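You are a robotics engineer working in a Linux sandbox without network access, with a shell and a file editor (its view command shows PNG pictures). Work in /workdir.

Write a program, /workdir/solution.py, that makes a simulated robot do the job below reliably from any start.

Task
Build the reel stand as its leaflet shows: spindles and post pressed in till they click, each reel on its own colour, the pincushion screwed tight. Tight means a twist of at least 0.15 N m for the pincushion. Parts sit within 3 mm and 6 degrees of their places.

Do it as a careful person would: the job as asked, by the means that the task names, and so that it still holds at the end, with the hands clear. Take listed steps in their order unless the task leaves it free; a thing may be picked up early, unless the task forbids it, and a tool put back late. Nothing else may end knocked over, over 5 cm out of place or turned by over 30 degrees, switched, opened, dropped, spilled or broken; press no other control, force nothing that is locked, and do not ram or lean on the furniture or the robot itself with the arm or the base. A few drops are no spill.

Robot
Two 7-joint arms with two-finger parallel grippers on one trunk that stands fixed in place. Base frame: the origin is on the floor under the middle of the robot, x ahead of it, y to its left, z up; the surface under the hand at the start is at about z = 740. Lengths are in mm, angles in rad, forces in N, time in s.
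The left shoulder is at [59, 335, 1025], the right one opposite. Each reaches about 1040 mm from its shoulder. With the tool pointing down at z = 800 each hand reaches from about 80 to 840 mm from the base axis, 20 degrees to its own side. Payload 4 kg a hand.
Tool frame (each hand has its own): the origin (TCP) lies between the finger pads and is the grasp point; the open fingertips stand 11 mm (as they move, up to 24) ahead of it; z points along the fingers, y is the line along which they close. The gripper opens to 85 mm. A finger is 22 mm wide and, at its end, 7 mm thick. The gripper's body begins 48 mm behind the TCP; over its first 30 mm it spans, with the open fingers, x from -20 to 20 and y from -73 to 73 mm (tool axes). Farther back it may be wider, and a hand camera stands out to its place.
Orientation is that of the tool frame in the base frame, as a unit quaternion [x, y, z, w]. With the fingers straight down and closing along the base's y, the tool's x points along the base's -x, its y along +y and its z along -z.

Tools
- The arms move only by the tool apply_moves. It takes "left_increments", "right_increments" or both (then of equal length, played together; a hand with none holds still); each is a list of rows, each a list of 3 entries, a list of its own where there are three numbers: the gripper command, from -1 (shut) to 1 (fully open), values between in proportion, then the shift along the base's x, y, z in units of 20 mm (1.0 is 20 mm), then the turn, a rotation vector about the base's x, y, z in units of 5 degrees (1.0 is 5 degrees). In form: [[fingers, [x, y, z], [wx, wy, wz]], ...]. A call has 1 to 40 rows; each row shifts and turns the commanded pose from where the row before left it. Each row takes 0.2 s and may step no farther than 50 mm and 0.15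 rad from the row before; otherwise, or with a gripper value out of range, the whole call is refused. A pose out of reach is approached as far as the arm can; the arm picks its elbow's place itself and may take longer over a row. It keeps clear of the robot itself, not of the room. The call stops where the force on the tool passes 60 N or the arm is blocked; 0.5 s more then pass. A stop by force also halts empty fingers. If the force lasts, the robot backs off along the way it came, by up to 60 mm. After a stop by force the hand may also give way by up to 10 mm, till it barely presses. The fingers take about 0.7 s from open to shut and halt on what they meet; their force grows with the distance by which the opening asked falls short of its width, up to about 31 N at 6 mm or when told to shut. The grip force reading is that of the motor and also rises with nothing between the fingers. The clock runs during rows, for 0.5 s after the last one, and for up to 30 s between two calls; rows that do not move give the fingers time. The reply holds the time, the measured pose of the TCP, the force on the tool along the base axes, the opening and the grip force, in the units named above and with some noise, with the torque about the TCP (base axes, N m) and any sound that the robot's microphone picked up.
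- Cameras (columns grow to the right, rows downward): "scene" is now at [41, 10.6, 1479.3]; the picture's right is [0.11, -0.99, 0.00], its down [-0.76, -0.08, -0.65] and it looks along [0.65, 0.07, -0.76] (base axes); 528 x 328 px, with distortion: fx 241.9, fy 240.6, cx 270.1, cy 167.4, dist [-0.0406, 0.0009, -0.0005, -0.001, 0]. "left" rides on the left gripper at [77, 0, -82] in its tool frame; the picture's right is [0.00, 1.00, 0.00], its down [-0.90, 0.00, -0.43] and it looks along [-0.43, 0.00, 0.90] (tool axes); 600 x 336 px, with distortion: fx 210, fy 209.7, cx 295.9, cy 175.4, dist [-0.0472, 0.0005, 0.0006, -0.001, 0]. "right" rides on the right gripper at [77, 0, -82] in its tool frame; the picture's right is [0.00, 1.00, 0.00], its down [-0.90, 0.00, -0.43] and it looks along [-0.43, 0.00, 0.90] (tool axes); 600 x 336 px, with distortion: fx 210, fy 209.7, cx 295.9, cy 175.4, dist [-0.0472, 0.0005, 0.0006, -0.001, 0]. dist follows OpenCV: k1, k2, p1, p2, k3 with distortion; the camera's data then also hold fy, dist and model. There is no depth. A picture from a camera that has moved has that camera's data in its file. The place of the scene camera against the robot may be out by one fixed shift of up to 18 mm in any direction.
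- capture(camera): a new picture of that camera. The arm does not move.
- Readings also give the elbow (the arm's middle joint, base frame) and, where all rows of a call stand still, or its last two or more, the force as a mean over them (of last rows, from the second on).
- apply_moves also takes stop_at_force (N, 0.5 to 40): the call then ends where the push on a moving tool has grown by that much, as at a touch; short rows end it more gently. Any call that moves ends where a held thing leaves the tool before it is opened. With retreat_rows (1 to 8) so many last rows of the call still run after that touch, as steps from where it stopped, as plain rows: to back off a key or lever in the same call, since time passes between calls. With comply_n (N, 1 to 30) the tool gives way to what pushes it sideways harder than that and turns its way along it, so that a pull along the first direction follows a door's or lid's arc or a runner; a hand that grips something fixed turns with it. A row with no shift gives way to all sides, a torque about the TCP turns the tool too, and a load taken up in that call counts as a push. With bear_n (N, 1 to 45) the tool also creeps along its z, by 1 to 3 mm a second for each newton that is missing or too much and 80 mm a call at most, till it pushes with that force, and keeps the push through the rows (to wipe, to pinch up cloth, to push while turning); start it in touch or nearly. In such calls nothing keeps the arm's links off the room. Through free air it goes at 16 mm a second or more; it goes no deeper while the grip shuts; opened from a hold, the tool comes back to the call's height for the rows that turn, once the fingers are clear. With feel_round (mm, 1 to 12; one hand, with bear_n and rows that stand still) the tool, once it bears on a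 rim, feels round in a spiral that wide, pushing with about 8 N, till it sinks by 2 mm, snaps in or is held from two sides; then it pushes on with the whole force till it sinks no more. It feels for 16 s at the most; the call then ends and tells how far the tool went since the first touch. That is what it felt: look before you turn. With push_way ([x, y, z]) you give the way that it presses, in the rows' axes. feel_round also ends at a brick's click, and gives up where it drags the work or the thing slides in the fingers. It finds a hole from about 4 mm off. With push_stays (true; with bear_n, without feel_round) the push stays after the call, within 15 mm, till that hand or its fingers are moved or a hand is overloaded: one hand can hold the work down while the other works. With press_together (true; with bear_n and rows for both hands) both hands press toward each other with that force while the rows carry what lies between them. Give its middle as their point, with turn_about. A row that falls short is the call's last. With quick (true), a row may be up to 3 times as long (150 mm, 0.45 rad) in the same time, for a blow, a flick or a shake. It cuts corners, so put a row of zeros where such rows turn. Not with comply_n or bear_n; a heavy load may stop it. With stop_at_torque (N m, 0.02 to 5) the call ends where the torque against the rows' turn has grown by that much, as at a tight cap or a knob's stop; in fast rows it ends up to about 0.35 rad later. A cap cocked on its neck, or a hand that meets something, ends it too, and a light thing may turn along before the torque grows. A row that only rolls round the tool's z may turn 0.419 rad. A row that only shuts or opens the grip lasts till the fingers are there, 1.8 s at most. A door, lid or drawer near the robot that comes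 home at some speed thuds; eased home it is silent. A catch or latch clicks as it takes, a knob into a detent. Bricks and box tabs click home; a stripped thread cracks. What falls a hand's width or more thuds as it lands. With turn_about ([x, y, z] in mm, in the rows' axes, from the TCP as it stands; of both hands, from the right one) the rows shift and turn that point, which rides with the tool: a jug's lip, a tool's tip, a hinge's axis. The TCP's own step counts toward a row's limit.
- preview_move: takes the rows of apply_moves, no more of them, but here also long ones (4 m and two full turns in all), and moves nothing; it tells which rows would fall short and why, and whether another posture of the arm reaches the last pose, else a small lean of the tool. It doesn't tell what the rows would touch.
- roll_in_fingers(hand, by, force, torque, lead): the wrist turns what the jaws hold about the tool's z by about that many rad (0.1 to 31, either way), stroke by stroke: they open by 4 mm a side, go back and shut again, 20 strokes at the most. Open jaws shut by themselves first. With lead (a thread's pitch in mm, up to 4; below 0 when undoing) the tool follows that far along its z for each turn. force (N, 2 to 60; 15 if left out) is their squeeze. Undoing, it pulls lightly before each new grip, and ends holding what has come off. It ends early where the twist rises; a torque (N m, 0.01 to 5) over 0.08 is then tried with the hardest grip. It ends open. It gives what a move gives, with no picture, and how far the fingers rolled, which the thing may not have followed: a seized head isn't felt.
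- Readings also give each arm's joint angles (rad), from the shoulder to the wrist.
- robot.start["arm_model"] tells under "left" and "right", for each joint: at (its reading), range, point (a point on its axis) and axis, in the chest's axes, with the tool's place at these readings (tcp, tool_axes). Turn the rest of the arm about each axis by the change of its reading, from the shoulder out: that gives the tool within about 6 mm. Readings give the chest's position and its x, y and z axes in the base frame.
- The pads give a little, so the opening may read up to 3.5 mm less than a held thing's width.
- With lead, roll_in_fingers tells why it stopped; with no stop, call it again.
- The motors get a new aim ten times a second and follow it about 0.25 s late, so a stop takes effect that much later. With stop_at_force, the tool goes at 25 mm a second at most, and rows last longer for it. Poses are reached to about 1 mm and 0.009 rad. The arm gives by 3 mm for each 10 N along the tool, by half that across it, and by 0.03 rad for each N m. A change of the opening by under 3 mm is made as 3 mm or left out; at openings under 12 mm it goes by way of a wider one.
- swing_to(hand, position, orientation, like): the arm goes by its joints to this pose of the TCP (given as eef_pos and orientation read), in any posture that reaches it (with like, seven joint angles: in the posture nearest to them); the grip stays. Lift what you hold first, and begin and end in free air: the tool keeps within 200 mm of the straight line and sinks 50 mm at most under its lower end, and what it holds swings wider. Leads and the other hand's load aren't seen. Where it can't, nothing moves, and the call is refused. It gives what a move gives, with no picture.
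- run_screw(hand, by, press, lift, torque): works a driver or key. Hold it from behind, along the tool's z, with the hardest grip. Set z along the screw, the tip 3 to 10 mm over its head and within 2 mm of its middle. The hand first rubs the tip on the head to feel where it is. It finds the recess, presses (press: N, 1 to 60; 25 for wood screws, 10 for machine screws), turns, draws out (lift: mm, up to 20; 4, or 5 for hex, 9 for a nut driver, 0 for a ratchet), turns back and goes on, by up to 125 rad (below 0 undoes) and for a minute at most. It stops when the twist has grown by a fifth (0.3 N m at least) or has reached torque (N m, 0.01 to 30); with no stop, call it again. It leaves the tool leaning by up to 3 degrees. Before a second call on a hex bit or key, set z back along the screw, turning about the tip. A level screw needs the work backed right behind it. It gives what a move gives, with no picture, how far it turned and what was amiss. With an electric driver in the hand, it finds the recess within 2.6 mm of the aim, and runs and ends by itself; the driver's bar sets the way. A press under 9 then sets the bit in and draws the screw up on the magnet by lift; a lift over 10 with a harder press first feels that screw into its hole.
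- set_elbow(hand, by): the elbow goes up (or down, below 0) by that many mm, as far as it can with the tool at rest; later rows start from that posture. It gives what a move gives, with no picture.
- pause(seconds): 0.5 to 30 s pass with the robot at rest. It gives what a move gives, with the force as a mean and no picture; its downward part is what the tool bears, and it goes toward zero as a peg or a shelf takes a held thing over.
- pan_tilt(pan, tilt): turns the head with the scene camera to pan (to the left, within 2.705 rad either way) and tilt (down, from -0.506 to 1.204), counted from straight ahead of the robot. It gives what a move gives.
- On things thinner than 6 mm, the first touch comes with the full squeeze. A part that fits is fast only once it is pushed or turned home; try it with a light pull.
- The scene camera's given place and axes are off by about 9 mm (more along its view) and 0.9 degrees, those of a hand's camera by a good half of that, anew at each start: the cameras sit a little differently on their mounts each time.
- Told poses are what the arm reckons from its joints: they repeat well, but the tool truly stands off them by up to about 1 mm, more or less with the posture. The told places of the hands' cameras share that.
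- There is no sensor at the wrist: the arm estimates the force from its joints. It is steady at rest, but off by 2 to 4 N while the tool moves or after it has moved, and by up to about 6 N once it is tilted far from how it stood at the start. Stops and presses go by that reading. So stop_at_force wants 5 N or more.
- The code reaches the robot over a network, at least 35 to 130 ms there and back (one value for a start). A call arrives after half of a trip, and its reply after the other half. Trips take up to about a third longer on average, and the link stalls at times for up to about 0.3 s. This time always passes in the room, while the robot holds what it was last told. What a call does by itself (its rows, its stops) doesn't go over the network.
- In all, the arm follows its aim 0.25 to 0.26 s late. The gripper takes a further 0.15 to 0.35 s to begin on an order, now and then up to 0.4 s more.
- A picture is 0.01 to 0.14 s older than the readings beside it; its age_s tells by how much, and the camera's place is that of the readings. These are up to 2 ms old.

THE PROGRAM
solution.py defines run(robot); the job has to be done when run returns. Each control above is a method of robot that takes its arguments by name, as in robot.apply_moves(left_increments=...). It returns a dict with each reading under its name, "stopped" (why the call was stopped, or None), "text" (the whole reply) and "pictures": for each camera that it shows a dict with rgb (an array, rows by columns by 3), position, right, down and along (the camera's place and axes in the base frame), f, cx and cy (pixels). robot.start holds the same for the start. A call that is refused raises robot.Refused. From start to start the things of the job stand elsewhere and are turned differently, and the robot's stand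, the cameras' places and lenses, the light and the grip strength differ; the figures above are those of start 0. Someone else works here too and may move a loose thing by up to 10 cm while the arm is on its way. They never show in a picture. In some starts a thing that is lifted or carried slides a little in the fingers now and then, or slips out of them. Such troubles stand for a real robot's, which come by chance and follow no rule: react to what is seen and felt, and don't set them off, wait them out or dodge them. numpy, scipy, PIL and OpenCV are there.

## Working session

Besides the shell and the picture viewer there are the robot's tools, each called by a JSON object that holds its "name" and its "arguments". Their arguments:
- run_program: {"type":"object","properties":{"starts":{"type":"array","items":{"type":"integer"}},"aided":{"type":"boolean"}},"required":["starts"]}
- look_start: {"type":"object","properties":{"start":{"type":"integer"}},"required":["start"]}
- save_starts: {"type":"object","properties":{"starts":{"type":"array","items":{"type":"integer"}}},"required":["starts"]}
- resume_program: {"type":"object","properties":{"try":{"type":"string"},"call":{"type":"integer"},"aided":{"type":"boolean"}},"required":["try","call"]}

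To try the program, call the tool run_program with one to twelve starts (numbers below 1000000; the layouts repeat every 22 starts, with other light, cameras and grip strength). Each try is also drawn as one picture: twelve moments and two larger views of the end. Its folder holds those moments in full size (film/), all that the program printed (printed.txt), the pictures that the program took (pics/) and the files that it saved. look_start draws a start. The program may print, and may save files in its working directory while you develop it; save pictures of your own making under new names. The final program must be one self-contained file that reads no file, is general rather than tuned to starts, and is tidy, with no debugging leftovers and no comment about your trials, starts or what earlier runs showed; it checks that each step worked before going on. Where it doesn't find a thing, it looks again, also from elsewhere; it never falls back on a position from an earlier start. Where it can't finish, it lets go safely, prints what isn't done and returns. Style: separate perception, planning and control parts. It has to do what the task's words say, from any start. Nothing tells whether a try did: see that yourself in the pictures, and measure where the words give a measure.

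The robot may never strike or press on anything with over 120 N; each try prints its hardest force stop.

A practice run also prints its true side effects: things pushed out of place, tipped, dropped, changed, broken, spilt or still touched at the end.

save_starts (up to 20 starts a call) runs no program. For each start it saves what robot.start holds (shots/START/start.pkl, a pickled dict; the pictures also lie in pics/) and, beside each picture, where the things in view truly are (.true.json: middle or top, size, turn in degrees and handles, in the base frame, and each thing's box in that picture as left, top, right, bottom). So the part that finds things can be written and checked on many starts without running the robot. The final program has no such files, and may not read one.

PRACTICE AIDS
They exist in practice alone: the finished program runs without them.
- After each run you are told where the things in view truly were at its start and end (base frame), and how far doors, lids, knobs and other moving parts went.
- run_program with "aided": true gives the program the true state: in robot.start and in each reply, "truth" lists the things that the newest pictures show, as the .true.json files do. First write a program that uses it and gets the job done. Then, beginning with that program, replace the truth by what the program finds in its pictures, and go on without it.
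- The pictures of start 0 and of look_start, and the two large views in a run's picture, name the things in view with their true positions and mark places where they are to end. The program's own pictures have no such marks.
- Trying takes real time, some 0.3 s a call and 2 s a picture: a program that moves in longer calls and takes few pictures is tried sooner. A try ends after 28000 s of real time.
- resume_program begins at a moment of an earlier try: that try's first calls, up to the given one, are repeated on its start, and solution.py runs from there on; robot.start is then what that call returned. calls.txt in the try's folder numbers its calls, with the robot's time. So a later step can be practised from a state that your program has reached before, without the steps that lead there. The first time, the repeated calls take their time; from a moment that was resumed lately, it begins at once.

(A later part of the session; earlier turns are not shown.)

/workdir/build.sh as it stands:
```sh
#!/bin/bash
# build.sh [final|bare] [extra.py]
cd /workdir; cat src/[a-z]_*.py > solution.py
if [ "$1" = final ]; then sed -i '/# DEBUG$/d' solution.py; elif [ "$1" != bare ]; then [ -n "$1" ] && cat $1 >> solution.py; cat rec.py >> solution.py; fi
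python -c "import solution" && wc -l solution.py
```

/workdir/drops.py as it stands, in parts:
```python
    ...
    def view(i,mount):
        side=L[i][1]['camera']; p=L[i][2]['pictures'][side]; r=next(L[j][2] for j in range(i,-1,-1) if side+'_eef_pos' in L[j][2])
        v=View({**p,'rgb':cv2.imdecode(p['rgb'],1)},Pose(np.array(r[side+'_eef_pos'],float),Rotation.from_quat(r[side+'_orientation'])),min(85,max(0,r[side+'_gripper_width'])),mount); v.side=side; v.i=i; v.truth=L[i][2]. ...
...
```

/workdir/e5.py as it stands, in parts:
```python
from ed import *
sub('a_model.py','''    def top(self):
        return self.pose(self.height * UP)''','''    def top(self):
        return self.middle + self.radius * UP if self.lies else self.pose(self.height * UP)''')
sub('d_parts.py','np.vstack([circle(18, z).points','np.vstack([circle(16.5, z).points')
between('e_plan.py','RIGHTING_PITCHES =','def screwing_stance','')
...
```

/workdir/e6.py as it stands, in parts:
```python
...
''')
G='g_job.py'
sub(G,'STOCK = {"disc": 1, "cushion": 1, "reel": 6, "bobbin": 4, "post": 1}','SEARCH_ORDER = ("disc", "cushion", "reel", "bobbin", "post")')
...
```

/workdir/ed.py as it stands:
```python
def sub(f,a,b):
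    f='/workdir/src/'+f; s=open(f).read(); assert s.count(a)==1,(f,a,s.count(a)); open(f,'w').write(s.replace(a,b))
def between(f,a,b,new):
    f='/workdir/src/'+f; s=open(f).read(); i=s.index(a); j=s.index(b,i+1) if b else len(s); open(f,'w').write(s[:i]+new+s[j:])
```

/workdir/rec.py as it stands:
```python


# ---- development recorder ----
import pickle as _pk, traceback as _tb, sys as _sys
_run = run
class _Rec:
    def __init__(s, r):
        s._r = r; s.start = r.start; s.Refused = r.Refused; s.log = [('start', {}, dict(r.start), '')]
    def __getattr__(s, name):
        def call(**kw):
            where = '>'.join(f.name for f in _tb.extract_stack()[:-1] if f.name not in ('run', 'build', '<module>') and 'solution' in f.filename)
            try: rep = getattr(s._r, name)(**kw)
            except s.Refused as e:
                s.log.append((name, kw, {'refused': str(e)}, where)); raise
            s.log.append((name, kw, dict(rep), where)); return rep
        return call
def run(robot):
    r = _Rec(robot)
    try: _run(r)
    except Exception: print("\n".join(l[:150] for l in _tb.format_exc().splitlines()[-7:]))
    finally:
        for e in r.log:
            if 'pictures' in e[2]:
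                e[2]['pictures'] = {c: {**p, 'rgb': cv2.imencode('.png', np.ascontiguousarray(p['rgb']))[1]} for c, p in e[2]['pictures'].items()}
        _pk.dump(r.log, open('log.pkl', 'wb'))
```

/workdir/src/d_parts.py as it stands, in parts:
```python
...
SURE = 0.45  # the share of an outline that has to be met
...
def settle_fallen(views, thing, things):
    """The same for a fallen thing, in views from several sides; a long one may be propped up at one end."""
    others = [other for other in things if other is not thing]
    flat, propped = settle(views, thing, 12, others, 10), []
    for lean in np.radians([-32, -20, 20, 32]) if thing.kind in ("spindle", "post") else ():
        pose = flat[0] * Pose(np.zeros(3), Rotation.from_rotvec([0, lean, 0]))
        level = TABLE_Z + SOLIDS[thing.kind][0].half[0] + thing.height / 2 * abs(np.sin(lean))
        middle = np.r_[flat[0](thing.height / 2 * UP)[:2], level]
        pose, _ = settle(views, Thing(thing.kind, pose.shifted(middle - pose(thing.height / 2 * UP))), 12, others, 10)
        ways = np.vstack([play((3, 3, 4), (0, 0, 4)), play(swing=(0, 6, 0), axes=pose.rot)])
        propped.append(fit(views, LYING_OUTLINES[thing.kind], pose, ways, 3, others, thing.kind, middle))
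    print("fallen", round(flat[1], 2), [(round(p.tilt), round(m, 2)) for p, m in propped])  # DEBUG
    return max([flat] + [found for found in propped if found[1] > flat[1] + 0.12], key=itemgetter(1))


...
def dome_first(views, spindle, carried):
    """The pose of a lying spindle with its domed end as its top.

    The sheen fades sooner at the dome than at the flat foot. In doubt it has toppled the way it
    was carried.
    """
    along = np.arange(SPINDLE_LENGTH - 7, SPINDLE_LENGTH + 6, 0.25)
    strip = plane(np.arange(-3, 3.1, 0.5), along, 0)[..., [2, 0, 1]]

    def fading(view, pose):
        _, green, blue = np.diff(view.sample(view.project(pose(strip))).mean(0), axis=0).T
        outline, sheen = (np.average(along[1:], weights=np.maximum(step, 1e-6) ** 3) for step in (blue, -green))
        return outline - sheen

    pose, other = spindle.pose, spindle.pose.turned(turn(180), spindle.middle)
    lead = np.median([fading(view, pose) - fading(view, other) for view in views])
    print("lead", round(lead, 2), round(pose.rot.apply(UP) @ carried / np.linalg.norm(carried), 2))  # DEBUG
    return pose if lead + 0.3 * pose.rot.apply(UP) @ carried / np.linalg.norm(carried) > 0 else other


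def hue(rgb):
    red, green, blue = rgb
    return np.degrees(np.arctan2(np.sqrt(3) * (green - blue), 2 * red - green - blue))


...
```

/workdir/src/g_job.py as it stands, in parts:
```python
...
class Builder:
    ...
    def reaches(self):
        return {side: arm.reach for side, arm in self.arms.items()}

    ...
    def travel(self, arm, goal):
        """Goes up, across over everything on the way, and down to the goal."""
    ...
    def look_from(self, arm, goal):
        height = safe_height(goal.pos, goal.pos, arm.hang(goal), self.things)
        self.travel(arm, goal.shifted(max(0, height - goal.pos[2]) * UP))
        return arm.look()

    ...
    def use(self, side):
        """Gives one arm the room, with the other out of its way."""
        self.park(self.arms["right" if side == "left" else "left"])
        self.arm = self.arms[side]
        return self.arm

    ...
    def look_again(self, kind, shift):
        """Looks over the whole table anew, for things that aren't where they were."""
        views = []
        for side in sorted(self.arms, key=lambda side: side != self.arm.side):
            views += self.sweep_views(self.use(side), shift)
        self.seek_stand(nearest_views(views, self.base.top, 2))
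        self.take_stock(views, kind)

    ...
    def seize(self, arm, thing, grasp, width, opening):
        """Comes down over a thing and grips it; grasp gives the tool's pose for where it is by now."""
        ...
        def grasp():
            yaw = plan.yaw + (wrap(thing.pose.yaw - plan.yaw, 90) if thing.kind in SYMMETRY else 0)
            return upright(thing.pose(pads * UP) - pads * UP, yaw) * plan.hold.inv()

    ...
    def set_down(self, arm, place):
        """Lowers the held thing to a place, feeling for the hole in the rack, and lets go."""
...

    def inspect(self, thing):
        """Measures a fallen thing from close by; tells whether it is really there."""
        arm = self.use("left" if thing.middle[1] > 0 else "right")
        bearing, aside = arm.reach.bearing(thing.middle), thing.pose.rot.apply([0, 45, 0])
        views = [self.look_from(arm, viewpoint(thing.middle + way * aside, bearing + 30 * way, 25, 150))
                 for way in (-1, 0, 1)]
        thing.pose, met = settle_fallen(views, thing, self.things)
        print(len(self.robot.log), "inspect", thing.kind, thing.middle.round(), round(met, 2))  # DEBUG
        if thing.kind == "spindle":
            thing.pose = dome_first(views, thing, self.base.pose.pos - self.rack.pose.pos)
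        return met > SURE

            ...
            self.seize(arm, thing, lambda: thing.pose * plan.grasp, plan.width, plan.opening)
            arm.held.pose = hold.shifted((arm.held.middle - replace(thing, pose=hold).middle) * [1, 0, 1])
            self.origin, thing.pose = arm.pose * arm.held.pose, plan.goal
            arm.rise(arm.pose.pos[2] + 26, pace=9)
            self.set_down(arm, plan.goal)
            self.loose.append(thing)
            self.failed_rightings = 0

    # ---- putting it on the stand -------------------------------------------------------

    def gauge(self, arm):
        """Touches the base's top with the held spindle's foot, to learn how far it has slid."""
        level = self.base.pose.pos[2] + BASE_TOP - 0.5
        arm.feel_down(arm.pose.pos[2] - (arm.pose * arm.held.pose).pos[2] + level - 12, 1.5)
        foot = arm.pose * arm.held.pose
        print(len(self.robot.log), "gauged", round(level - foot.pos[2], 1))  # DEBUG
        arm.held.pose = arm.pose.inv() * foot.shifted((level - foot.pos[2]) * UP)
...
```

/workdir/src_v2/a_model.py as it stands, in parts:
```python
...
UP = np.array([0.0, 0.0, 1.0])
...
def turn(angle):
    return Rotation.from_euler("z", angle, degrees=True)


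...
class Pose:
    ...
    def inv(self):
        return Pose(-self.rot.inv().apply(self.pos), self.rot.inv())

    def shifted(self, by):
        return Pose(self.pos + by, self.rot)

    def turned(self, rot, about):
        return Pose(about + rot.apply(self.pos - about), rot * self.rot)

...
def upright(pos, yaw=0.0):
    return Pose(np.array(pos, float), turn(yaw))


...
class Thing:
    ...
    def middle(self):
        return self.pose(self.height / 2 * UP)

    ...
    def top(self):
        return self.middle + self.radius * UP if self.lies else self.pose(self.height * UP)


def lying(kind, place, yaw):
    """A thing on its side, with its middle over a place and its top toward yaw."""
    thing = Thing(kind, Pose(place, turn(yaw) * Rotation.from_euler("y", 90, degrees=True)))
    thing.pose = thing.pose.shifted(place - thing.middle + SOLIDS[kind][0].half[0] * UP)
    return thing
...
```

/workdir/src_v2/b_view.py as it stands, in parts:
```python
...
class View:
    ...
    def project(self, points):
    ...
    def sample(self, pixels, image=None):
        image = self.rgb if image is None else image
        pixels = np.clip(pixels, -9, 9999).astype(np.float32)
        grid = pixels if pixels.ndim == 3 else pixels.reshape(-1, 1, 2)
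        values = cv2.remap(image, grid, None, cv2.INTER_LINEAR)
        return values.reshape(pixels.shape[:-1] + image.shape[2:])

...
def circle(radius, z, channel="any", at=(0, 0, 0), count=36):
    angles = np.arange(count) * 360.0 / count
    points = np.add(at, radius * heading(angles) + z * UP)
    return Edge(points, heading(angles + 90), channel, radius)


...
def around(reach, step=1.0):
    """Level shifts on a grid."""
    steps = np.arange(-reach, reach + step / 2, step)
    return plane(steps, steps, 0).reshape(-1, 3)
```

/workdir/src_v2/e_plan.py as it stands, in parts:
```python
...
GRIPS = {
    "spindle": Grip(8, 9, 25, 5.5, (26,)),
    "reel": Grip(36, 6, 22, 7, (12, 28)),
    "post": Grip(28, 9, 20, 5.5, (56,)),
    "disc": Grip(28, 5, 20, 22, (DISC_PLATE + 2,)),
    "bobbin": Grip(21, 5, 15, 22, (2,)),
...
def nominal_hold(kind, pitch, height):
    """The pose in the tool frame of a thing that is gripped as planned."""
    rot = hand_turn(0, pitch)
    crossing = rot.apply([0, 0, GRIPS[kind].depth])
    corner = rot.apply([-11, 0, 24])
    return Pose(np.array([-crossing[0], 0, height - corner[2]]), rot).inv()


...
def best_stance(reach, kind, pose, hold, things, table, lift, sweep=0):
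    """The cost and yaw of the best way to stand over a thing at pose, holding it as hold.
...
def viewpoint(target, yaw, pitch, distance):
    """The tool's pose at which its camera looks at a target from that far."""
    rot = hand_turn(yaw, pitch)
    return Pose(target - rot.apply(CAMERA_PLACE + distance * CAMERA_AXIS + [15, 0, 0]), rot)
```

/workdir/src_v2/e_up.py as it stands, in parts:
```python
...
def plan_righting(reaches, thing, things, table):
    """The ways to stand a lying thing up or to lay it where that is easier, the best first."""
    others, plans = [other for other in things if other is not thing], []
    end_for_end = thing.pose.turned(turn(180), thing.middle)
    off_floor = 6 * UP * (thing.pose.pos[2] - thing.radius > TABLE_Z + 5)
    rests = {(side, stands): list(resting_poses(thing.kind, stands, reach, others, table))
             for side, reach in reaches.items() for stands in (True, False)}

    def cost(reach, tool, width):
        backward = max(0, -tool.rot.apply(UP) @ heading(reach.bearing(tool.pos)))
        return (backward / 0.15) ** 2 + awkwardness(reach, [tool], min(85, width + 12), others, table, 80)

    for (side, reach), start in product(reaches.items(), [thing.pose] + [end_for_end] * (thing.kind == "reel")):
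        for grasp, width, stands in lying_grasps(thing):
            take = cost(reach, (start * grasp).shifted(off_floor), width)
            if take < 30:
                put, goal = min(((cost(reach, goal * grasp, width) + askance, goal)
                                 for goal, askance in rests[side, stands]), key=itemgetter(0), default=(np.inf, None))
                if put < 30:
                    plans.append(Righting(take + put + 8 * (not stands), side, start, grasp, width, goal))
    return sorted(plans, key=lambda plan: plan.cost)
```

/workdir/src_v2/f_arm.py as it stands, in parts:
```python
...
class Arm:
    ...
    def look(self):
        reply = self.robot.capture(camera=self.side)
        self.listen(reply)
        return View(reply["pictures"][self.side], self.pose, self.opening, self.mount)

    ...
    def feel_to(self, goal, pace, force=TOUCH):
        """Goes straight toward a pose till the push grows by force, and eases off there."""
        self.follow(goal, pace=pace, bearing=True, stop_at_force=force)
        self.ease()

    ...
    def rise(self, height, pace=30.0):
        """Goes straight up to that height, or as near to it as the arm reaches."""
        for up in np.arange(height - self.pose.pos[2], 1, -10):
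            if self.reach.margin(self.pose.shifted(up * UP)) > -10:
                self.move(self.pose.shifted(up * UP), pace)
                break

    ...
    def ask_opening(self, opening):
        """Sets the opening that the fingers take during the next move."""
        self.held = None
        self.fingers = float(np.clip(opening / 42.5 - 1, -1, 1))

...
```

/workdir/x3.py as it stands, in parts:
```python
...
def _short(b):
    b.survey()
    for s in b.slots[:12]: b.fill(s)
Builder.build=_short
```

```bash
cd /workdir && python - <<'E'
from ed import *
sub('a_model.py','''        return self.middle + self.radius * UP if self.lies else self.pose(self.height * UP)
''','''        return self.middle + self.radius * UP if self.lies else self.pose(self.height * UP)

    @property
    def end_for_end(self):
        """Its pose with foot and top swapped."""
        return self.pose * Pose(self.height * UP, Rotation.from_quat([1, 0, 0, 0]))
''')
sub('d_parts.py','pose, other = spindle.pose, spindle.pose.turned(turn(180), spindle.middle)','pose, other = spindle.pose, spindle.end_for_end')
sub('d_parts.py','''def hue(rgb):''','''def shows_dome(view, spindle):
    """Whether a spindle's top, seen from close by, has a dome's small bright spot; the flat foot has none."""
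    spots = spindle.top + around(7, 0.5)[:, None]
    inner, outer = (view.sample(view.project(spots + circle(r, 0, count=12).points))[..., 1] for r in (1, 3.5))
    print("spot", round(float((inner.mean(1) - outer.max(1)).max()), 2))  # DEBUG
    return (inner.mean(1) - outer.max(1)).max() > 0.17


def hue(rgb):''')
sub('e_up.py','''    end_for_end = thing.pose.turned(turn(180), thing.middle)
''','''    starts = [thing.pose] + [thing.end_for_end] * (thing.kind == "reel")
''')
sub('e_up.py','product(reaches.items(), [thing.pose] + [end_for_end] * (thing.kind == "reel"))','product(reaches.items(), starts)')
between('g_job.py','    def inspect(self','    # ---- putting it on the stand','''    # ---- a thing that has fallen over --------------------------------------------------

    def inspect(self, thing):
        """Measures a fallen thing from close by; tells whether it is really there."""
        arm = self.use("left" if thing.middle[1] > 0 else "right")
        bearing, aside = arm.reach.bearing(thing.middle), thing.pose.rot.apply([0, 45, 0])
        views = [self.look_from(arm, viewpoint(thing.middle + way * aside, bearing + 30 * way, 25, 150))
                 for way in (-1, 0, 1)]
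        thing.pose, met = settle_fallen(views, thing, self.things)
        print(len(self.robot.log), "inspect", thing.kind, thing.middle.round(), round(met, 2))  # DEBUG
        if thing.kind == "spindle":
            thing.pose = dome_first(views, thing, self.base.pose.pos - self.rack.pose.pos)
        return met > SURE

    def right(self, thing):
        """Stands a lying thing up, if need be after laying it in a better place; gives the plan that did it."""
        for _ in range(2):
            plans = plan_righting(self.reaches, thing, self.things, self.table)
            if not plans:
                break
            plan = plans[self.failed_rightings % len(plans)]
            print(len(self.robot.log), "right", thing.kind, thing.middle.round(), plan.side, round(plan.cost, 1), "lean", round((plan.start * plan.grasp).tilt - 180), plan.width, "to", plan.goal.pos.round(), round(plan.goal.tilt))  # DEBUG
            arm, hold, thing.pose = self.use(plan.side), plan.grasp.inv(), plan.start
            self.failed_rightings += 1
            self.seize(arm, thing, lambda: thing.pose * plan.grasp, plan.width, plan.opening)
            arm.held.pose = hold.shifted((arm.held.middle - replace(thing, pose=hold).middle) * [1, 0, 1])
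            self.origin, thing.pose = arm.pose * arm.held.pose, plan.goal
            arm.rise(arm.pose.pos[2] + 26, pace=9)
            self.set_down(arm, plan.goal)
            self.loose.append(thing)
            self.failed_rightings = 0
            if not thing.lies:
                return plan
        return None

    def descend(self, arm, tool, opening):
        arm.ask_opening(opening)
        self.travel(arm, tool.shifted(60 * UP))
        arm.feel_to(tool, 5)

    def stands_on_foot(self, spindle):
        """Looks from close by which end of a spindle in the rack is up."""
        arm, grip = self.use("left" if spindle.top[1] > 0 else "right"), GRIPS["spindle"]
        hold = nominal_hold("spindle", grip.pitch, grip.heights[0])
        others = [thing for thing in self.things if thing is not spindle]
        _, yaw = best_stance(arm.reach, "spindle", spindle.pose, hold, others, self.table, 60)
        self.descend(arm, upright(spindle.pose.pos, yaw) * hold.inv(), grip.opening)
        return shows_dome(arm.look(), spindle)

    def stand_up(self, thing):
        """Stands a fallen thing up again; a spindle that is then on its head is laid back and taken anew."""
        if not self.inspect(thing):
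            self.loose.remove(thing)
            return
        plan = self.right(thing)
        if plan and thing.kind == "spindle" and not self.stands_on_foot(thing):
            arm = self.use(plan.side)
            self.descend(arm, plan.goal * plan.grasp, plan.opening)
            arm.grip(thing, plan.width)
            arm.rise(arm.pose.pos[2] + 26, pace=9)
            self.set_down(arm, self.origin)
            thing.pose = replace(thing, pose=self.origin).end_for_end
            self.right(thing)

''')
E
cat > x7.py <<'E'

_N=1
_make0=_make
def _make(robot):
    b=_make0(robot); bb=b.build
    def build():
        b.look_again('spindle',0); bb()
    b.build=build; return b
_df=dome_first
def dome_first(views,spindle,carried):
    p=_df(views,spindle,carried); print('tilt',round(p.tilt))
    return p if p.tilt<90 else replace(spindle,pose=p).end_for_end
E
python resume.py 035_start25 73 x7.py
```

```text
2048 solution.py
```

{"name": "resume_program", "arguments": {"try": "035_start25", "call": 73}}

```text
start 25: the program ran to its end; ended at 411 s after 134 calls; force stops 0; side effects: none; picture: runs/037_start25/film.png
truly, at the start (base frame, mm): reel stand base middle [706.0, -1.0, 758.0], turned -87.0 degrees; red cotton reel middle [556.0, 93.0, 763.0], turned -137.0 degrees; orange cotton reel middle [544.0, 12.0, 763.0], turned -141.0 degrees; yellow cotton reel middle [660.0, 419.0, 763.0], turned -44.0 degrees; green cotton reel middle [650.0, 185.0, 763.0], turned 5.0 degrees; blue cotton reel middle [727.0, 175.0, 763.0], turned -78.0 degrees; purple cotton reel middle [647.0, 267.0, 763.0], turned -144.0 degrees; bobbin disc middle [603.0, -255.0, 752.0], turned -83.0 degrees; bobbin middle [699.0, -309.0, 746.0], turned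 120.0 degrees; bobbin middle [730.0, -169.0, 746.0], turned 3.0 degrees; bobbin middle [549.0, -150.0, 746.0], turned 83.0 degrees; bobbin middle [761.0, -261.0, 746.0], turned -100.0 degrees; spindle middle [590.0, 352.0, 783.0], turned -92.0 degrees; spindle middle [630.0, 350.0, 783.0], turned -92.0 degrees; spindle middle [670.0, 349.0, 783.0], turned -92.0 degrees; spindle middle [710.0, 347.0, 783.0], turned -92.0 degrees
truly, at the end (base frame, mm): reel stand base middle [706.0, -2.0, 758.0], turned -88.0 degrees; red cotton reel middle [556.0, 93.0, 763.0], turned -137.0 degrees; orange cotton reel middle [544.0, 12.0, 763.0], turned -141.0 degrees; yellow cotton reel middle [660.0, 419.0, 763.0], turned -44.0 degrees; green cotton reel middle [650.0, 185.0, 763.0], turned 5.0 degrees; blue cotton reel middle [727.0, 175.0, 763.0], turned -78.0 degrees; purple cotton reel middle [647.0, 267.0, 763.0], turned -144.0 degrees; bobbin disc middle [603.0, -255.0, 752.0], turned -83.0 degrees; bobbin middle [699.0, -309.0, 746.0], turned 120.0 degrees; bobbin middle [743.0, -189.0, 746.0], turned 6.0 degrees; bobbin middle [549.0, -150.0, 746.0], turned 83.0 degrees; bobbin middle [761.0, -261.0, 746.0], turned -100.0 degrees; spindle middle [775.0, -38.0, 786.0], turned -122.0 degrees; spindle middle [772.0, 40.0, 786.0], turned -117.0 degrees; spindle middle [709.0, -80.0, 786.0], turned 120.0 degrees; spindle middle [750.0, 346.0, 783.0], turned -92.0 degrees
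fallen 0.98 [(58, 0.52), (79, 0.89), (99, 0.95), (124, 0.57)]
25 inspect spindle [ 758. -163.  744.] 0.98
lead -0.87 -0.42
tilt 90
25 right spindle [ 758. -163.  744.] right 8.5 lean -30 75.0 to [ 677. -386.  744.] 90
38 set down spindle (0, 0) -0.3
40 right spindle [ 643. -371.  744.] left 0.1 lean -52 8 to [591. 353. 746.] 0
60 set down spindle (0, 0) 0.6
spot -0.01
85 set down spindle (0, 0) 1.2
87 right spindle [ 643. -369.  744.] right 2.8 lean -15 8 to [591. 353. 746.] 0
109 set down spindle (0, 0) 1.4
```

```bash
cd /workdir && sed -e "s/^def DROPS.*/def DROPS(rng): return [('spindle',2),('spindle',5),('spindle',7)]/" -e 's/b.slots\[:12\]/b.slots[:6]/' x3.py > x8.py && ./build.sh x8.py
```

```text
2095 solution.py
```

{"name": "run_program", "arguments": {"starts": [17,18,3,5,9,12]}}

```text
start 17: the program ran to its end; ended at 1003 s after 463 calls; force stops 0; side effects: rs spindle on the floor; picture: runs/038_start17/film.png
truly, at the start (base frame, mm): reel stand base middle [689.0, -23.0, 758.0], turned 172.0 degrees; red cotton reel middle [608.0, 175.0, 763.0], turned -52.0 degrees; orange cotton reel middle [778.0, 236.0, 763.0], turned 77.0 degrees; yellow cotton reel middle [530.0, 191.0, 763.0], turned 97.0 degrees; green cotton reel middle [743.0, 420.0, 763.0], turned -174.0 degrees; blue cotton reel middle [643.0, 289.0, 763.0], turned -9.0 degrees; purple cotton reel middle [708.0, 159.0, 763.0], turned -152.0 degrees; bobbin disc middle [567.0, -249.0, 752.0], turned 127.0 degrees; bobbin middle [803.0, -299.0, 746.0], turned 120.0 degrees; bobbin middle [724.0, -360.0, 746.0], turned 89.0 degrees; bobbin middle [688.0, -268.0, 746.0], turned 82.0 degrees; bobbin middle [748.0, -291.0, 746.0], turned -161.0 degrees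; spindle middle [602.0, 362.0, 783.0], turned -89.0 degrees; spindle middle [642.0, 362.0, 783.0], turned -89.0 degrees; spindle middle [682.0, 363.0, 783.0], turned -89.0 degrees; spindle middle [722.0, 363.0, 783.0], turned -89.0 degrees
truly, at the end (base frame, mm): reel stand base middle [690.0, -23.0, 758.0], turned 172.0 degrees; red cotton reel middle [608.0, 175.0, 763.0], turned -52.0 degrees; orange cotton reel middle [778.0, 236.0, 763.0], turned 77.0 degrees; yellow cotton reel middle [530.0, 191.0, 763.0], turned 97.0 degrees; green cotton reel middle [743.0, 420.0, 763.0], turned -174.0 degrees; blue cotton reel middle [643.0, 289.0, 763.0], turned -9.0 degrees; purple cotton reel middle [727.0, 167.0, 763.0], turned -148.0 degrees; bobbin disc middle [567.0, -249.0, 752.0], turned 127.0 degrees; bobbin middle [803.0, -299.0, 746.0], turned 120.0 degrees; bobbin middle [724.0, -360.0, 746.0], turned 89.0 degrees; bobbin middle [688.0, -268.0, 746.0], turned 82.0 degrees; bobbin middle [748.0, -291.0, 746.0], turned -161.0 degrees; spindle middle [767.0, -33.0, 786.0], turned -120.0 degrees; spindle middle [719.0, -95.0, 786.0], turned -130.0 degrees; spindle middle [345.0, -28.0, 9.0], turned 133.0 degrees; spindle middle [738.0, 39.0, 786.0], turned -116.0 degrees
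Looking again: STAGED DROP spindle
  at 54
fallen 0.84 [(56, 0.44), (77, 0.64), (114, 0.43), (118, 0.37)]
81 inspect spindle [717. 129. 744.] 0.84
lead 1.08 -0.48
81 right spindle [717. 129. 744.] left 10.2 lean -30 75.0 to [598. 257. 744.] 90
Looking again: the fingers missed the spindle
  at 88
fallen 0.9 [(63, 0.46), (76, 0.49), (110, 0.53), (123, 0.38)]
112 inspect spindle [700. 162. 744.] 0.9
lead 0.95 -0.65
112 right spindle [700. 162. 744.] left 4.8 lean -24 8 to [641. 364. 746.] 0
132 set down spindle (0, 0) -0.0
spot 0.33
Looking again: STAGED DROP spindle
  at 192
Looking again: the spindle isn't where it was
  at 234
Looking again: STAGED DROP spindle
  at 261
fallen 0.78 [(80, 0.61), (84, 0.67), (96, 0.68), (96, 0.69)]
283 inspect spindle [669.  18. 765.] 0.78
lead -0.5 -0.97
283 right spindle [669.  18. 765.] right 0.2 lean -15 8 to [601. 364. 746.] 0
301 set down spindle (0, 0) -0.6
spot 0.38
Looking again: the spindle isn't where it was
  at 332
Looking again: the spindle isn't where it was
  at 353
Looking again: the spindle isn't where it was
  at 375
Looking again: the spindle isn't where it was
  at 398
Looking again: the spindle isn't where it was
  at 419
Looking again: the spindle isn't where it was
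  at 440
Looking again: the spindle isn't where it was
  at 461
Stopped: the spindle couldn't be fitted. Not done: 1 x spindle, 6 x reel, 1 x post, 1 x disc, 4 x bobbin, 1 x cushion

start 18: the program ran to its end; ended at 848 s after 438 calls; force stops 0; side effects: rs spindle on the floor; picture: runs/038_start18/film.png
truly, at the start (base frame, mm): reel stand base middle [627.0, -54.0, 758.0], turned 91.0 degrees; red cotton reel middle [697.0, 138.0, 763.0], turned 133.0 degrees; orange cotton reel middle [553.0, 135.0, 763.0], turned 83.0 degrees; yellow cotton reel middle [554.0, 280.0, 763.0], turned 92.0 degrees; green cotton reel middle [788.0, 138.0, 763.0], turned -36.0 degrees; blue cotton reel middle [754.0, 220.0, 763.0], turned 0.0 degrees; purple cotton reel middle [729.0, 297.0, 763.0], turned -72.0 degrees; bobbin disc middle [655.0, -246.0, 752.0], turned -111.0 degrees; bobbin middle [704.0, -376.0, 746.0], turned -56.0 degrees; bobbin middle [559.0, -400.0, 746.0], turned -59.0 degrees; bobbin middle [606.0, -360.0, 746.0], turned -108.0 degrees; spindle middle [556.0, 373.0, 783.0], turned -86.0 degrees; spindle middle [596.0, 376.0, 783.0], turned -86.0 degrees; spindle middle [636.0, 379.0, 783.0], turned -86.0 degrees; spindle middle [676.0, 381.0, 783.0], turned -86.0 degrees; spindle middle [716.0, 384.0, 783.0], turned -86.0 degrees
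truly, at the end (base frame, mm): reel stand base middle [627.0, -56.0, 758.0], turned 91.0 degrees; red cotton reel middle [697.0, 138.0, 763.0], turned 133.0 degrees; orange cotton reel middle [553.0, 129.0, 763.0], turned 86.0 degrees; yellow cotton reel middle [554.0, 280.0, 763.0], turned 92.0 degrees; green cotton reel middle [788.0, 138.0, 763.0], turned -36.0 degrees; blue cotton reel middle [754.0, 220.0, 763.0], turned 0.0 degrees; purple cotton reel middle [729.0, 297.0, 763.0], turned -72.0 degrees; bobbin disc middle [655.0, -246.0, 752.0], turned -111.0 degrees; bobbin middle [704.0, -376.0, 746.0], turned -56.0 degrees; bobbin middle [773.0, -373.0, 746.0], turned 103.0 degrees; bobbin middle [559.0, -400.0, 746.0], turned -59.0 degrees; bobbin middle [606.0, -360.0, 746.0], turned -108.0 degrees; spindle middle [695.0, -93.0, 786.0], turned -124.0 degrees; spindle middle [628.0, -134.0, 786.0], turned -79.0 degrees; spindle middle [693.0, -15.0, 786.0], turned -119.0 degrees; spindle middle [411.0, 318.0, 7.0], turned -148.0 degrees
Looking again: STAGED DROP spindle
  at 58
fallen 0.76 [(58, 0.43), (79, 0.57), (116, 0.51), (119, 0.44)]
85 inspect spindle [628. 232. 744.] 0.76
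lead -0.42 -0.96
85 right spindle [628. 232. 744.] left 1.0 lean -15 8 to [595. 376. 746.] 0
104 set down spindle (0, 0) 0.8
spot 0.41
Looking again: STAGED DROP spindle
  at 159
fallen 0.57 [(63, 0.34), (75, 0.36), (109, 0.42), (122, 0.31)]
185 inspect spindle [635. 163. 744.] 0.57
lead -0.07 -1.0
185 right spindle [635. 163. 744.] right 0.1 lean -24 8 to [556. 373. 746.] 0
204 set down spindle (0, 0) 1.4
spot 0.42
227 spindle 1.00 [-1.5  0.7 -7. ]
229 gauged -1.9
Looking again: STAGED DROP spindle
  at 251
Looking again: the spindle isn't where it was
  at 295
Looking again: the spindle isn't where it was
  at 316
Looking again: the spindle isn't where it was
  at 338
Looking again: the spindle isn't where it was
  at 364
Looking again: the spindle isn't where it was
  at 387
Looking again: the spindle isn't where it was
  at 411
Looking again: the spindle isn't where it was
  at 437
Stopped: the spindle couldn't be fitted. Not done: 1 x spindle, 6 x reel, 1 x post, 1 x disc, 4 x bobbin, 1 x cushion

start 3: the program ran to its end; ended at 666 s after 366 calls; force stops 0; side effects: none; picture: runs/038_start3/film.png
truly, at the start (base frame, mm): reel stand base middle [706.0, -1.0, 758.0], turned -87.0 degrees; red cotton reel middle [556.0, 93.0, 763.0], turned -137.0 degrees; orange cotton reel middle [544.0, 12.0, 763.0], turned -141.0 degrees; yellow cotton reel middle [660.0, 419.0, 763.0], turned -44.0 degrees; green cotton reel middle [650.0, 185.0, 763.0], turned 5.0 degrees; blue cotton reel middle [727.0, 175.0, 763.0], turned -78.0 degrees; purple cotton reel middle [647.0, 267.0, 763.0], turned -144.0 degrees; bobbin disc middle [603.0, -255.0, 752.0], turned -83.0 degrees; bobbin middle [699.0, -309.0, 746.0], turned 120.0 degrees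; bobbin middle [730.0, -169.0, 746.0], turned 3.0 degrees; bobbin middle [549.0, -150.0, 746.0], turned 83.0 degrees; bobbin middle [761.0, -261.0, 746.0], turned -100.0 degrees; spindle middle [590.0, 352.0, 783.0], turned -92.0 degrees; spindle middle [630.0, 350.0, 783.0], turned -92.0 degrees; spindle middle [670.0, 349.0, 783.0], turned -92.0 degrees; spindle middle [710.0, 347.0, 783.0], turned -92.0 degrees
truly, at the end (base frame, mm): reel stand base middle [707.0, -2.0, 758.0], turned -88.0 degrees; red cotton reel middle [556.0, 93.0, 763.0], turned -137.0 degrees; orange cotton reel middle [544.0, 12.0, 763.0], turned -141.0 degrees; yellow cotton reel middle [660.0, 419.0, 763.0], turned -44.0 degrees; green cotton reel middle [650.0, 185.0, 763.0], turned 5.0 degrees; blue cotton reel middle [728.0, 176.0, 763.0], turned -78.0 degrees; purple cotton reel middle [647.0, 261.0, 763.0], turned -141.0 degrees; bobbin disc middle [603.0, -255.0, 752.0], turned -83.0 degrees; bobbin middle [699.0, -309.0, 746.0], turned 120.0 degrees; bobbin middle [730.0, -169.0, 746.0], turned 3.0 degrees; bobbin middle [549.0, -150.0, 746.0], turned 83.0 degrees; bobbin middle [761.0, -261.0, 746.0], turned -100.0 degrees; spindle middle [776.0, -38.0, 786.0], turned -123.0 degrees; spindle middle [710.0, -80.0, 786.0], turned -40.0 degrees; spindle middle [773.0, 40.0, 786.0], turned -117.0 degrees; spindle middle [638.0, 35.0, 786.0], turned -95.0 degrees
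Looking again: STAGED DROP spindle
  at 58
fallen 0.89 [(59, 0.49), (76, 0.57), (112, 0.56), (117, 0.46)]
84 inspect spindle [698. 249. 744.] 0.89
lead -0.56 -0.95
84 right spindle [698. 249. 744.] left 1.1 lean -15 8 to [630. 351. 746.] 0
103 set down spindle (0, 0) -0.2
spot 0.48
Looking again: STAGED DROP spindle
  at 163
fallen 0.93 [(58, 0.42), (81, 0.63), (110, 0.46), (119, 0.42)]
191 inspect spindle [734. 137. 744.] 0.93
lead -0.65 -0.75
191 right spindle [734. 137. 744.] left 28.3 lean -20 8 to [561. 192. 744.] 90
204 set down spindle (0, 0) -0.4
206 right spindle [565. 229. 744.] left 0.1 lean -15 8 to [630. 351. 746.] 0
227 set down spindle (0, 0) -0.5
spot 0.45
Looking again: STAGED DROP spindle
  at 268
fallen 0.87 [(61, 0.43), (75, 0.49), (110, 0.51), (116, 0.42)]
298 inspect spindle [588. 264. 744.] 0.87
lead -0.47 -0.98
298 right spindle [588. 264. 744.] right 0.1 lean -24 8 to [590. 353. 746.] 0
319 set down spindle (0, 0) 0.5
spot 0.43

start 5: the program ran to its end; ended at 867 s after 428 calls; force stops 0; side effects: rs spindle on the floor; picture: runs/038_start5/film.png
truly, at the start (base frame, mm): reel stand base middle [719.0, 14.0, 758.0], turned -83.0 degrees; red cotton reel middle [799.0, 191.0, 763.0], turned -80.0 degrees; orange cotton reel middle [601.0, 186.0, 763.0], turned 78.0 degrees; yellow cotton reel middle [672.0, 413.0, 763.0], turned -45.0 degrees; green cotton reel middle [555.0, -25.0, 763.0], turned -15.0 degrees; blue cotton reel middle [600.0, 412.0, 763.0], turned 20.0 degrees; purple cotton reel middle [716.0, 248.0, 763.0], turned 149.0 degrees; bobbin disc middle [660.0, -200.0, 752.0], turned -117.0 degrees; bobbin middle [645.0, -305.0, 746.0], turned 32.0 degrees; bobbin middle [549.0, -332.0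, 746.0], turned 81.0 degrees; bobbin middle [663.0, -354.0, 746.0], turned 103.0 degrees; bobbin middle [712.0, -314.0, 746.0], turned -144.0 degrees; spindle middle [595.0, 350.0, 783.0], turned -90.0 degrees; spindle middle [635.0, 350.0, 783.0], turned -90.0 degrees; spindle middle [675.0, 350.0, 783.0], turned -90.0 degrees; spindle middle [715.0, 350.0, 783.0], turned -90.0 degrees
truly, at the end (base frame, mm): reel stand base middle [719.0, 14.0, 758.0], turned -83.0 degrees; red cotton reel middle [799.0, 191.0, 763.0], turned -80.0 degrees; orange cotton reel middle [601.0, 186.0, 763.0], turned 78.0 degrees; yellow cotton reel middle [672.0, 413.0, 763.0], turned -45.0 degrees; green cotton reel middle [555.0, -25.0, 763.0], turned -15.0 degrees; blue cotton reel middle [600.0, 412.0, 763.0], turned 20.0 degrees; purple cotton reel middle [717.0, 239.0, 763.0], turned 162.0 degrees; bobbin disc middle [660.0, -200.0, 752.0], turned -117.0 degrees; bobbin middle [645.0, -305.0, 746.0], turned 32.0 degrees; bobbin middle [549.0, -332.0, 746.0], turned 81.0 degrees; bobbin middle [663.0, -354.0, 746.0], turned 103.0 degrees; bobbin middle [712.0, -314.0, 746.0], turned -144.0 degrees; spindle middle [791.0, -17.0, 786.0], turned -122.0 degrees; spindle middle [729.0, -64.0, 786.0], turned -98.0 degrees; spindle middle [782.0, 61.0, 786.0], turned -113.0 degrees; spindle middle [366.0, 94.0, 9.0], turned -109.0 degrees
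Looking again: STAGED DROP spindle
  at 60
fallen 0.94 [(59, 0.48), (73, 0.54), (111, 0.53), (118, 0.46)]
90 inspect spindle [685. 231. 744.] 0.94
lead -0.51 -0.96
90 right spindle [685. 231. 744.] left 2.3 lean -15 8 to [635. 350. 746.] 0
107 set down spindle (0, 0) 2.8
spot 0.28
Looking again: STAGED DROP spindle
  at 164
fallen 0.88 [(60, 0.44), (74, 0.52), (107, 0.58), (124, 0.46)]
193 inspect spindle [671. 255. 744.] 0.88
lead -0.75 -0.91
193 right spindle [671. 255. 744.] left 0.1 lean -15 8 to [635. 350. 746.] 0
209 set down spindle (0, 0) 3.7
spot 0.3
Looking again: STAGED DROP spindle
  at 250
Looking again: the spindle isn't where it was
  at 288
Looking again: the spindle isn't where it was
  at 309
Looking again: the spindle isn't where it was
  at 332
Looking again: the spindle isn't where it was
  at 356
Looking again: the spindle isn't where it was
  at 379
Looking again: the spindle isn't where it was
  at 401
Looking again: the spindle isn't where it was
  at 427
Stopped: the spindle couldn't be fitted. Not done: 1 x spindle, 6 x reel, 1 x post, 1 x disc, 4 x bobbin, 1 x cushion

start 9: the program ran to its end; ended at 1112 s after 518 calls; force stops 0; side effects: rs spindle on the floor; picture: runs/038_start9/film.png
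truly, at the start (base frame, mm): reel stand base middle [694.0, 39.0, 758.0], turned 175.0 degrees; red cotton reel middle [610.0, 202.0, 763.0], turned -173.0 degrees; orange cotton reel middle [570.0, 411.0, 763.0], turned -29.0 degrees; yellow cotton reel middle [608.0, 268.0, 763.0], turned -124.0 degrees; green cotton reel middle [732.0, 434.0, 763.0], turned -151.0 degrees; blue cotton reel middle [660.0, 408.0, 763.0], turned -169.0 degrees; purple cotton reel middle [740.0, 241.0, 763.0], turned -19.0 degrees; bobbin disc middle [597.0, -234.0, 752.0], turned -165.0 degrees; bobbin middle [517.0, -18.0, 746.0], turned 59.0 degrees; bobbin middle [702.0, -286.0, 746.0], turned 104.0 degrees; bobbin middle [648.0, -134.0, 746.0], turned -100.0 degrees; bobbin middle [718.0, -351.0, 746.0], turned 80.0 degrees; spindle middle [604.0, 340.0, 783.0], turned -91.0 degrees; spindle middle [644.0, 339.0, 783.0], turned -91.0 degrees; spindle middle [684.0, 338.0, 783.0], turned -91.0 degrees; spindle middle [724.0, 337.0, 783.0], turned -91.0 degrees
truly, at the end (base frame, mm): reel stand base middle [694.0, 39.0, 758.0], turned 175.0 degrees; red cotton reel middle [610.0, 202.0, 763.0], turned -173.0 degrees; orange cotton reel middle [570.0, 411.0, 763.0], turned -29.0 degrees; yellow cotton reel middle [608.0, 268.0, 763.0], turned -124.0 degrees; green cotton reel middle [732.0, 434.0, 763.0], turned -151.0 degrees; blue cotton reel middle [660.0, 408.0, 763.0], turned -169.0 degrees; purple cotton reel middle [740.0, 241.0, 763.0], turned -19.0 degrees; bobbin disc middle [597.0, -234.0, 752.0], turned -165.0 degrees; bobbin middle [517.0, -18.0, 746.0], turned 59.0 degrees; bobbin middle [702.0, -286.0, 746.0], turned 104.0 degrees; bobbin middle [648.0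, -134.0, 746.0], turned -100.0 degrees; bobbin middle [718.0, -351.0, 746.0], turned 80.0 degrees; spindle middle [772.0, 33.0, 786.0], turned -138.0 degrees; spindle middle [727.0, -31.0, 786.0], turned -125.0 degrees; spindle middle [379.0, 243.0, 9.0], turned 47.0 degrees; spindle middle [739.0, 103.0, 786.0], turned -110.0 degrees
Looking again: STAGED DROP spindle
  at 59
fallen 0.76 [(88, 0.64), (88, 0.88), (95, 0.79), (118, 0.41)]
85 inspect spindle [720. 116. 766.] 0.88
lead -0.61 -0.98
85 right spindle [720. 116. 766.] left 8.1 lean -15 75.0 to [605. 138. 744.] 90
98 set down spindle (0, 0) 1.1
100 right spindle [568. 139. 744.] left 0.1 lean -15 8 to [643. 339. 746.] 0
Looking again: the left arm finds no way to swing
  at 116
121 set down spindle (0, 0) 0.0
fallen 0.81 [(60, 0.5), (89, 0.8), (99, 0.83), (122, 0.48)]
150 inspect spindle [569. 136. 744.] 0.81
lead -1.3 0.01
150 right spindle [569. 136. 744.] left 0.1 lean -15 8 to [643. 339. 746.] 0
168 set down spindle (0, 0) 1.8
spot 0.3
Looking again: STAGED DROP spindle
  at 223
252 spindle 0.89 [-2.6 -0.  -8. ]
254 gauged -0.9
Looking again: the spindle isn't where it was
  at 269
Looking again: STAGED DROP spindle
  at 302
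fallen 0.92 [(64, 0.5), (72, 0.59), (94, 0.68), (121, 0.53)]
330 inspect spindle [696. 191. 744.] 0.92
lead -0.59 -0.99
330 right spindle [696. 191. 744.] left 0.1 lean -15 8 to [643. 339. 746.] 0
349 set down spindle (0, 0) 0.7
spot 0.35
Looking again: the spindle isn't where it was
  at 381
Looking again: the spindle isn't where it was
  at 404
Looking again: the spindle isn't where it was
  at 426
Looking again: the spindle isn't where it was
  at 450
Looking again: the spindle isn't where it was
  at 474
Looking again: the spindle isn't where it was
  at 495
Looking again: the spindle isn't where it was
  at 516
Stopped: the spindle couldn't be fitted. Not done: 1 x spindle, 6 x reel, 1 x post, 1 x disc, 4 x bobbin, 1 x cushion

start 12: the program ran to its end; ended at 756 s after 398 calls; force stops 0; side effects: none; picture: runs/038_start12/film.png
truly, at the start (base frame, mm): reel stand base middle [713.0, -68.0, 758.0], turned -95.0 degrees; red cotton reel middle [637.0, 88.0, 763.0], turned -99.0 degrees; orange cotton reel middle [559.0, 4.0, 763.0], turned 135.0 degrees; yellow cotton reel middle [763.0, 370.0, 763.0], turned 58.0 degrees; green cotton reel middle [622.0, 236.0, 763.0], turned 60.0 degrees; blue cotton reel middle [593.0, 169.0, 763.0], turned -29.0 degrees; purple cotton reel middle [738.0, 115.0, 763.0], turned -14.0 degrees; bobbin disc middle [679.0, -274.0, 752.0], turned -22.0 degrees; bobbin middle [550.0, -266.0, 746.0], turned 107.0 degrees; bobbin middle [683.0, -417.0, 746.0], turned 122.0 degrees; bobbin middle [816.0, -327.0, 746.0], turned -160.0 degrees; bobbin middle [569.0, -351.0, 746.0], turned -55.0 degrees; spindle middle [595.0, 300.0, 783.0], turned -90.0 degrees; spindle middle [635.0, 300.0, 783.0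], turned -90.0 degrees; spindle middle [675.0, 300.0, 783.0], turned -90.0 degrees; spindle middle [715.0, 300.0, 783.0], turned -90.0 degrees
truly, at the end (base frame, mm): reel stand base middle [714.0, -68.0, 758.0], turned -95.0 degrees; red cotton reel middle [637.0, 88.0, 763.0], turned -99.0 degrees; orange cotton reel middle [554.0, 5.0, 763.0], turned 136.0 degrees; yellow cotton reel middle [763.0, 370.0, 763.0], turned 58.0 degrees; green cotton reel middle [622.0, 236.0, 763.0], turned 60.0 degrees; blue cotton reel middle [593.0, 169.0, 763.0], turned -29.0 degrees; purple cotton reel middle [738.0, 115.0, 763.0], turned -14.0 degrees; bobbin disc middle [679.0, -274.0, 752.0], turned -22.0 degrees; bobbin middle [550.0, -266.0, 746.0], turned 107.0 degrees; bobbin middle [683.0, -417.0, 746.0], turned 122.0 degrees; bobbin middle [816.0, -327.0, 746.0], turned -160.0 degrees; bobbin middle [569.0, -351.0, 746.0], turned -55.0 degrees; spindle middle [785.0, -35.0, 786.0], turned -112.0 degrees; spindle middle [721.0, 10.0, 786.0], turned 174.0 degrees; spindle middle [778.0, -113.0, 786.0], turned -118.0 degrees; spindle middle [644.0, -101.0, 786.0], turned 11.0 degrees
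Looking again: STAGED DROP spindle
  at 55
fallen 0.89 [(59, 0.49), (81, 0.68), (115, 0.52), (117, 0.48)]
84 inspect spindle [754.  74. 744.] 0.89
lead -0.13 -0.68
84 right spindle [754.  74. 744.] left 10.0 lean -20 8 to [552.  56. 744.] 90
98 set down spindle (0, 0) -0.1
100 right spindle [565.  91. 744.] left 0.1 lean -15 8 to [635. 301. 746.] 0
121 set down spindle (0, 0) 1.9
spot 0.34
Looking again: STAGED DROP spindle
  at 182
fallen 0.67 [(77, 0.58), (81, 0.8), (103, 0.78), (99, 0.74)]
206 inspect spindle [708. -14. 760.] 0.8
lead -0.79 -0.98
206 right spindle [708. -14. 760.] right 22.4 lean -61 8 to [595. 301. 746.] 0
Looking again: the fingers met something beside the spindle
  at 220
fallen 0.73 [(78, 0.6), (80, 0.76), (97, 0.73), (105, 0.67)]
248 inspect spindle [707. -15. 765.] 0.73
lead -0.48 -1.0
248 right spindle [707. -15. 765.] right 0.2 lean -52 8 to [595. 301. 746.] 0
267 set down spindle (0, 0) -0.7
spot 0.35
Looking again: STAGED DROP spindle
  at 306
fallen 0.61 [(62, 0.42), (65, 0.51), (106, 0.39), (119, 0.35)]
330 inspect spindle [565. -23. 744.] 0.61
lead -1.17 -0.9
330 right spindle [565. -23. 744.] right 0.1 lean -15 8 to [595. 301. 746.] 0
347 set down spindle (0, 0) 8.1
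350 set down spindle (-3, 0) -2.8
spot 0.31
```

```bash
cd /workdir && python - <<'E'
from ed import *
sub('d_parts.py','''    return max([flat] + [found for found in propped if found[1] > flat[1] + 0.12], key=itemgetter(1))''',
'''    clear = [(pose, met) for pose, met in propped if met > flat[1] + 0.12 and abs(pose.tilt - 90) > 12]
    return max([flat] + clear, key=itemgetter(1))''')
E
./build.sh final; awk 'length>118' solution.py; ./build.sh
```

```text
2033 solution.py
2074 solution.py
```

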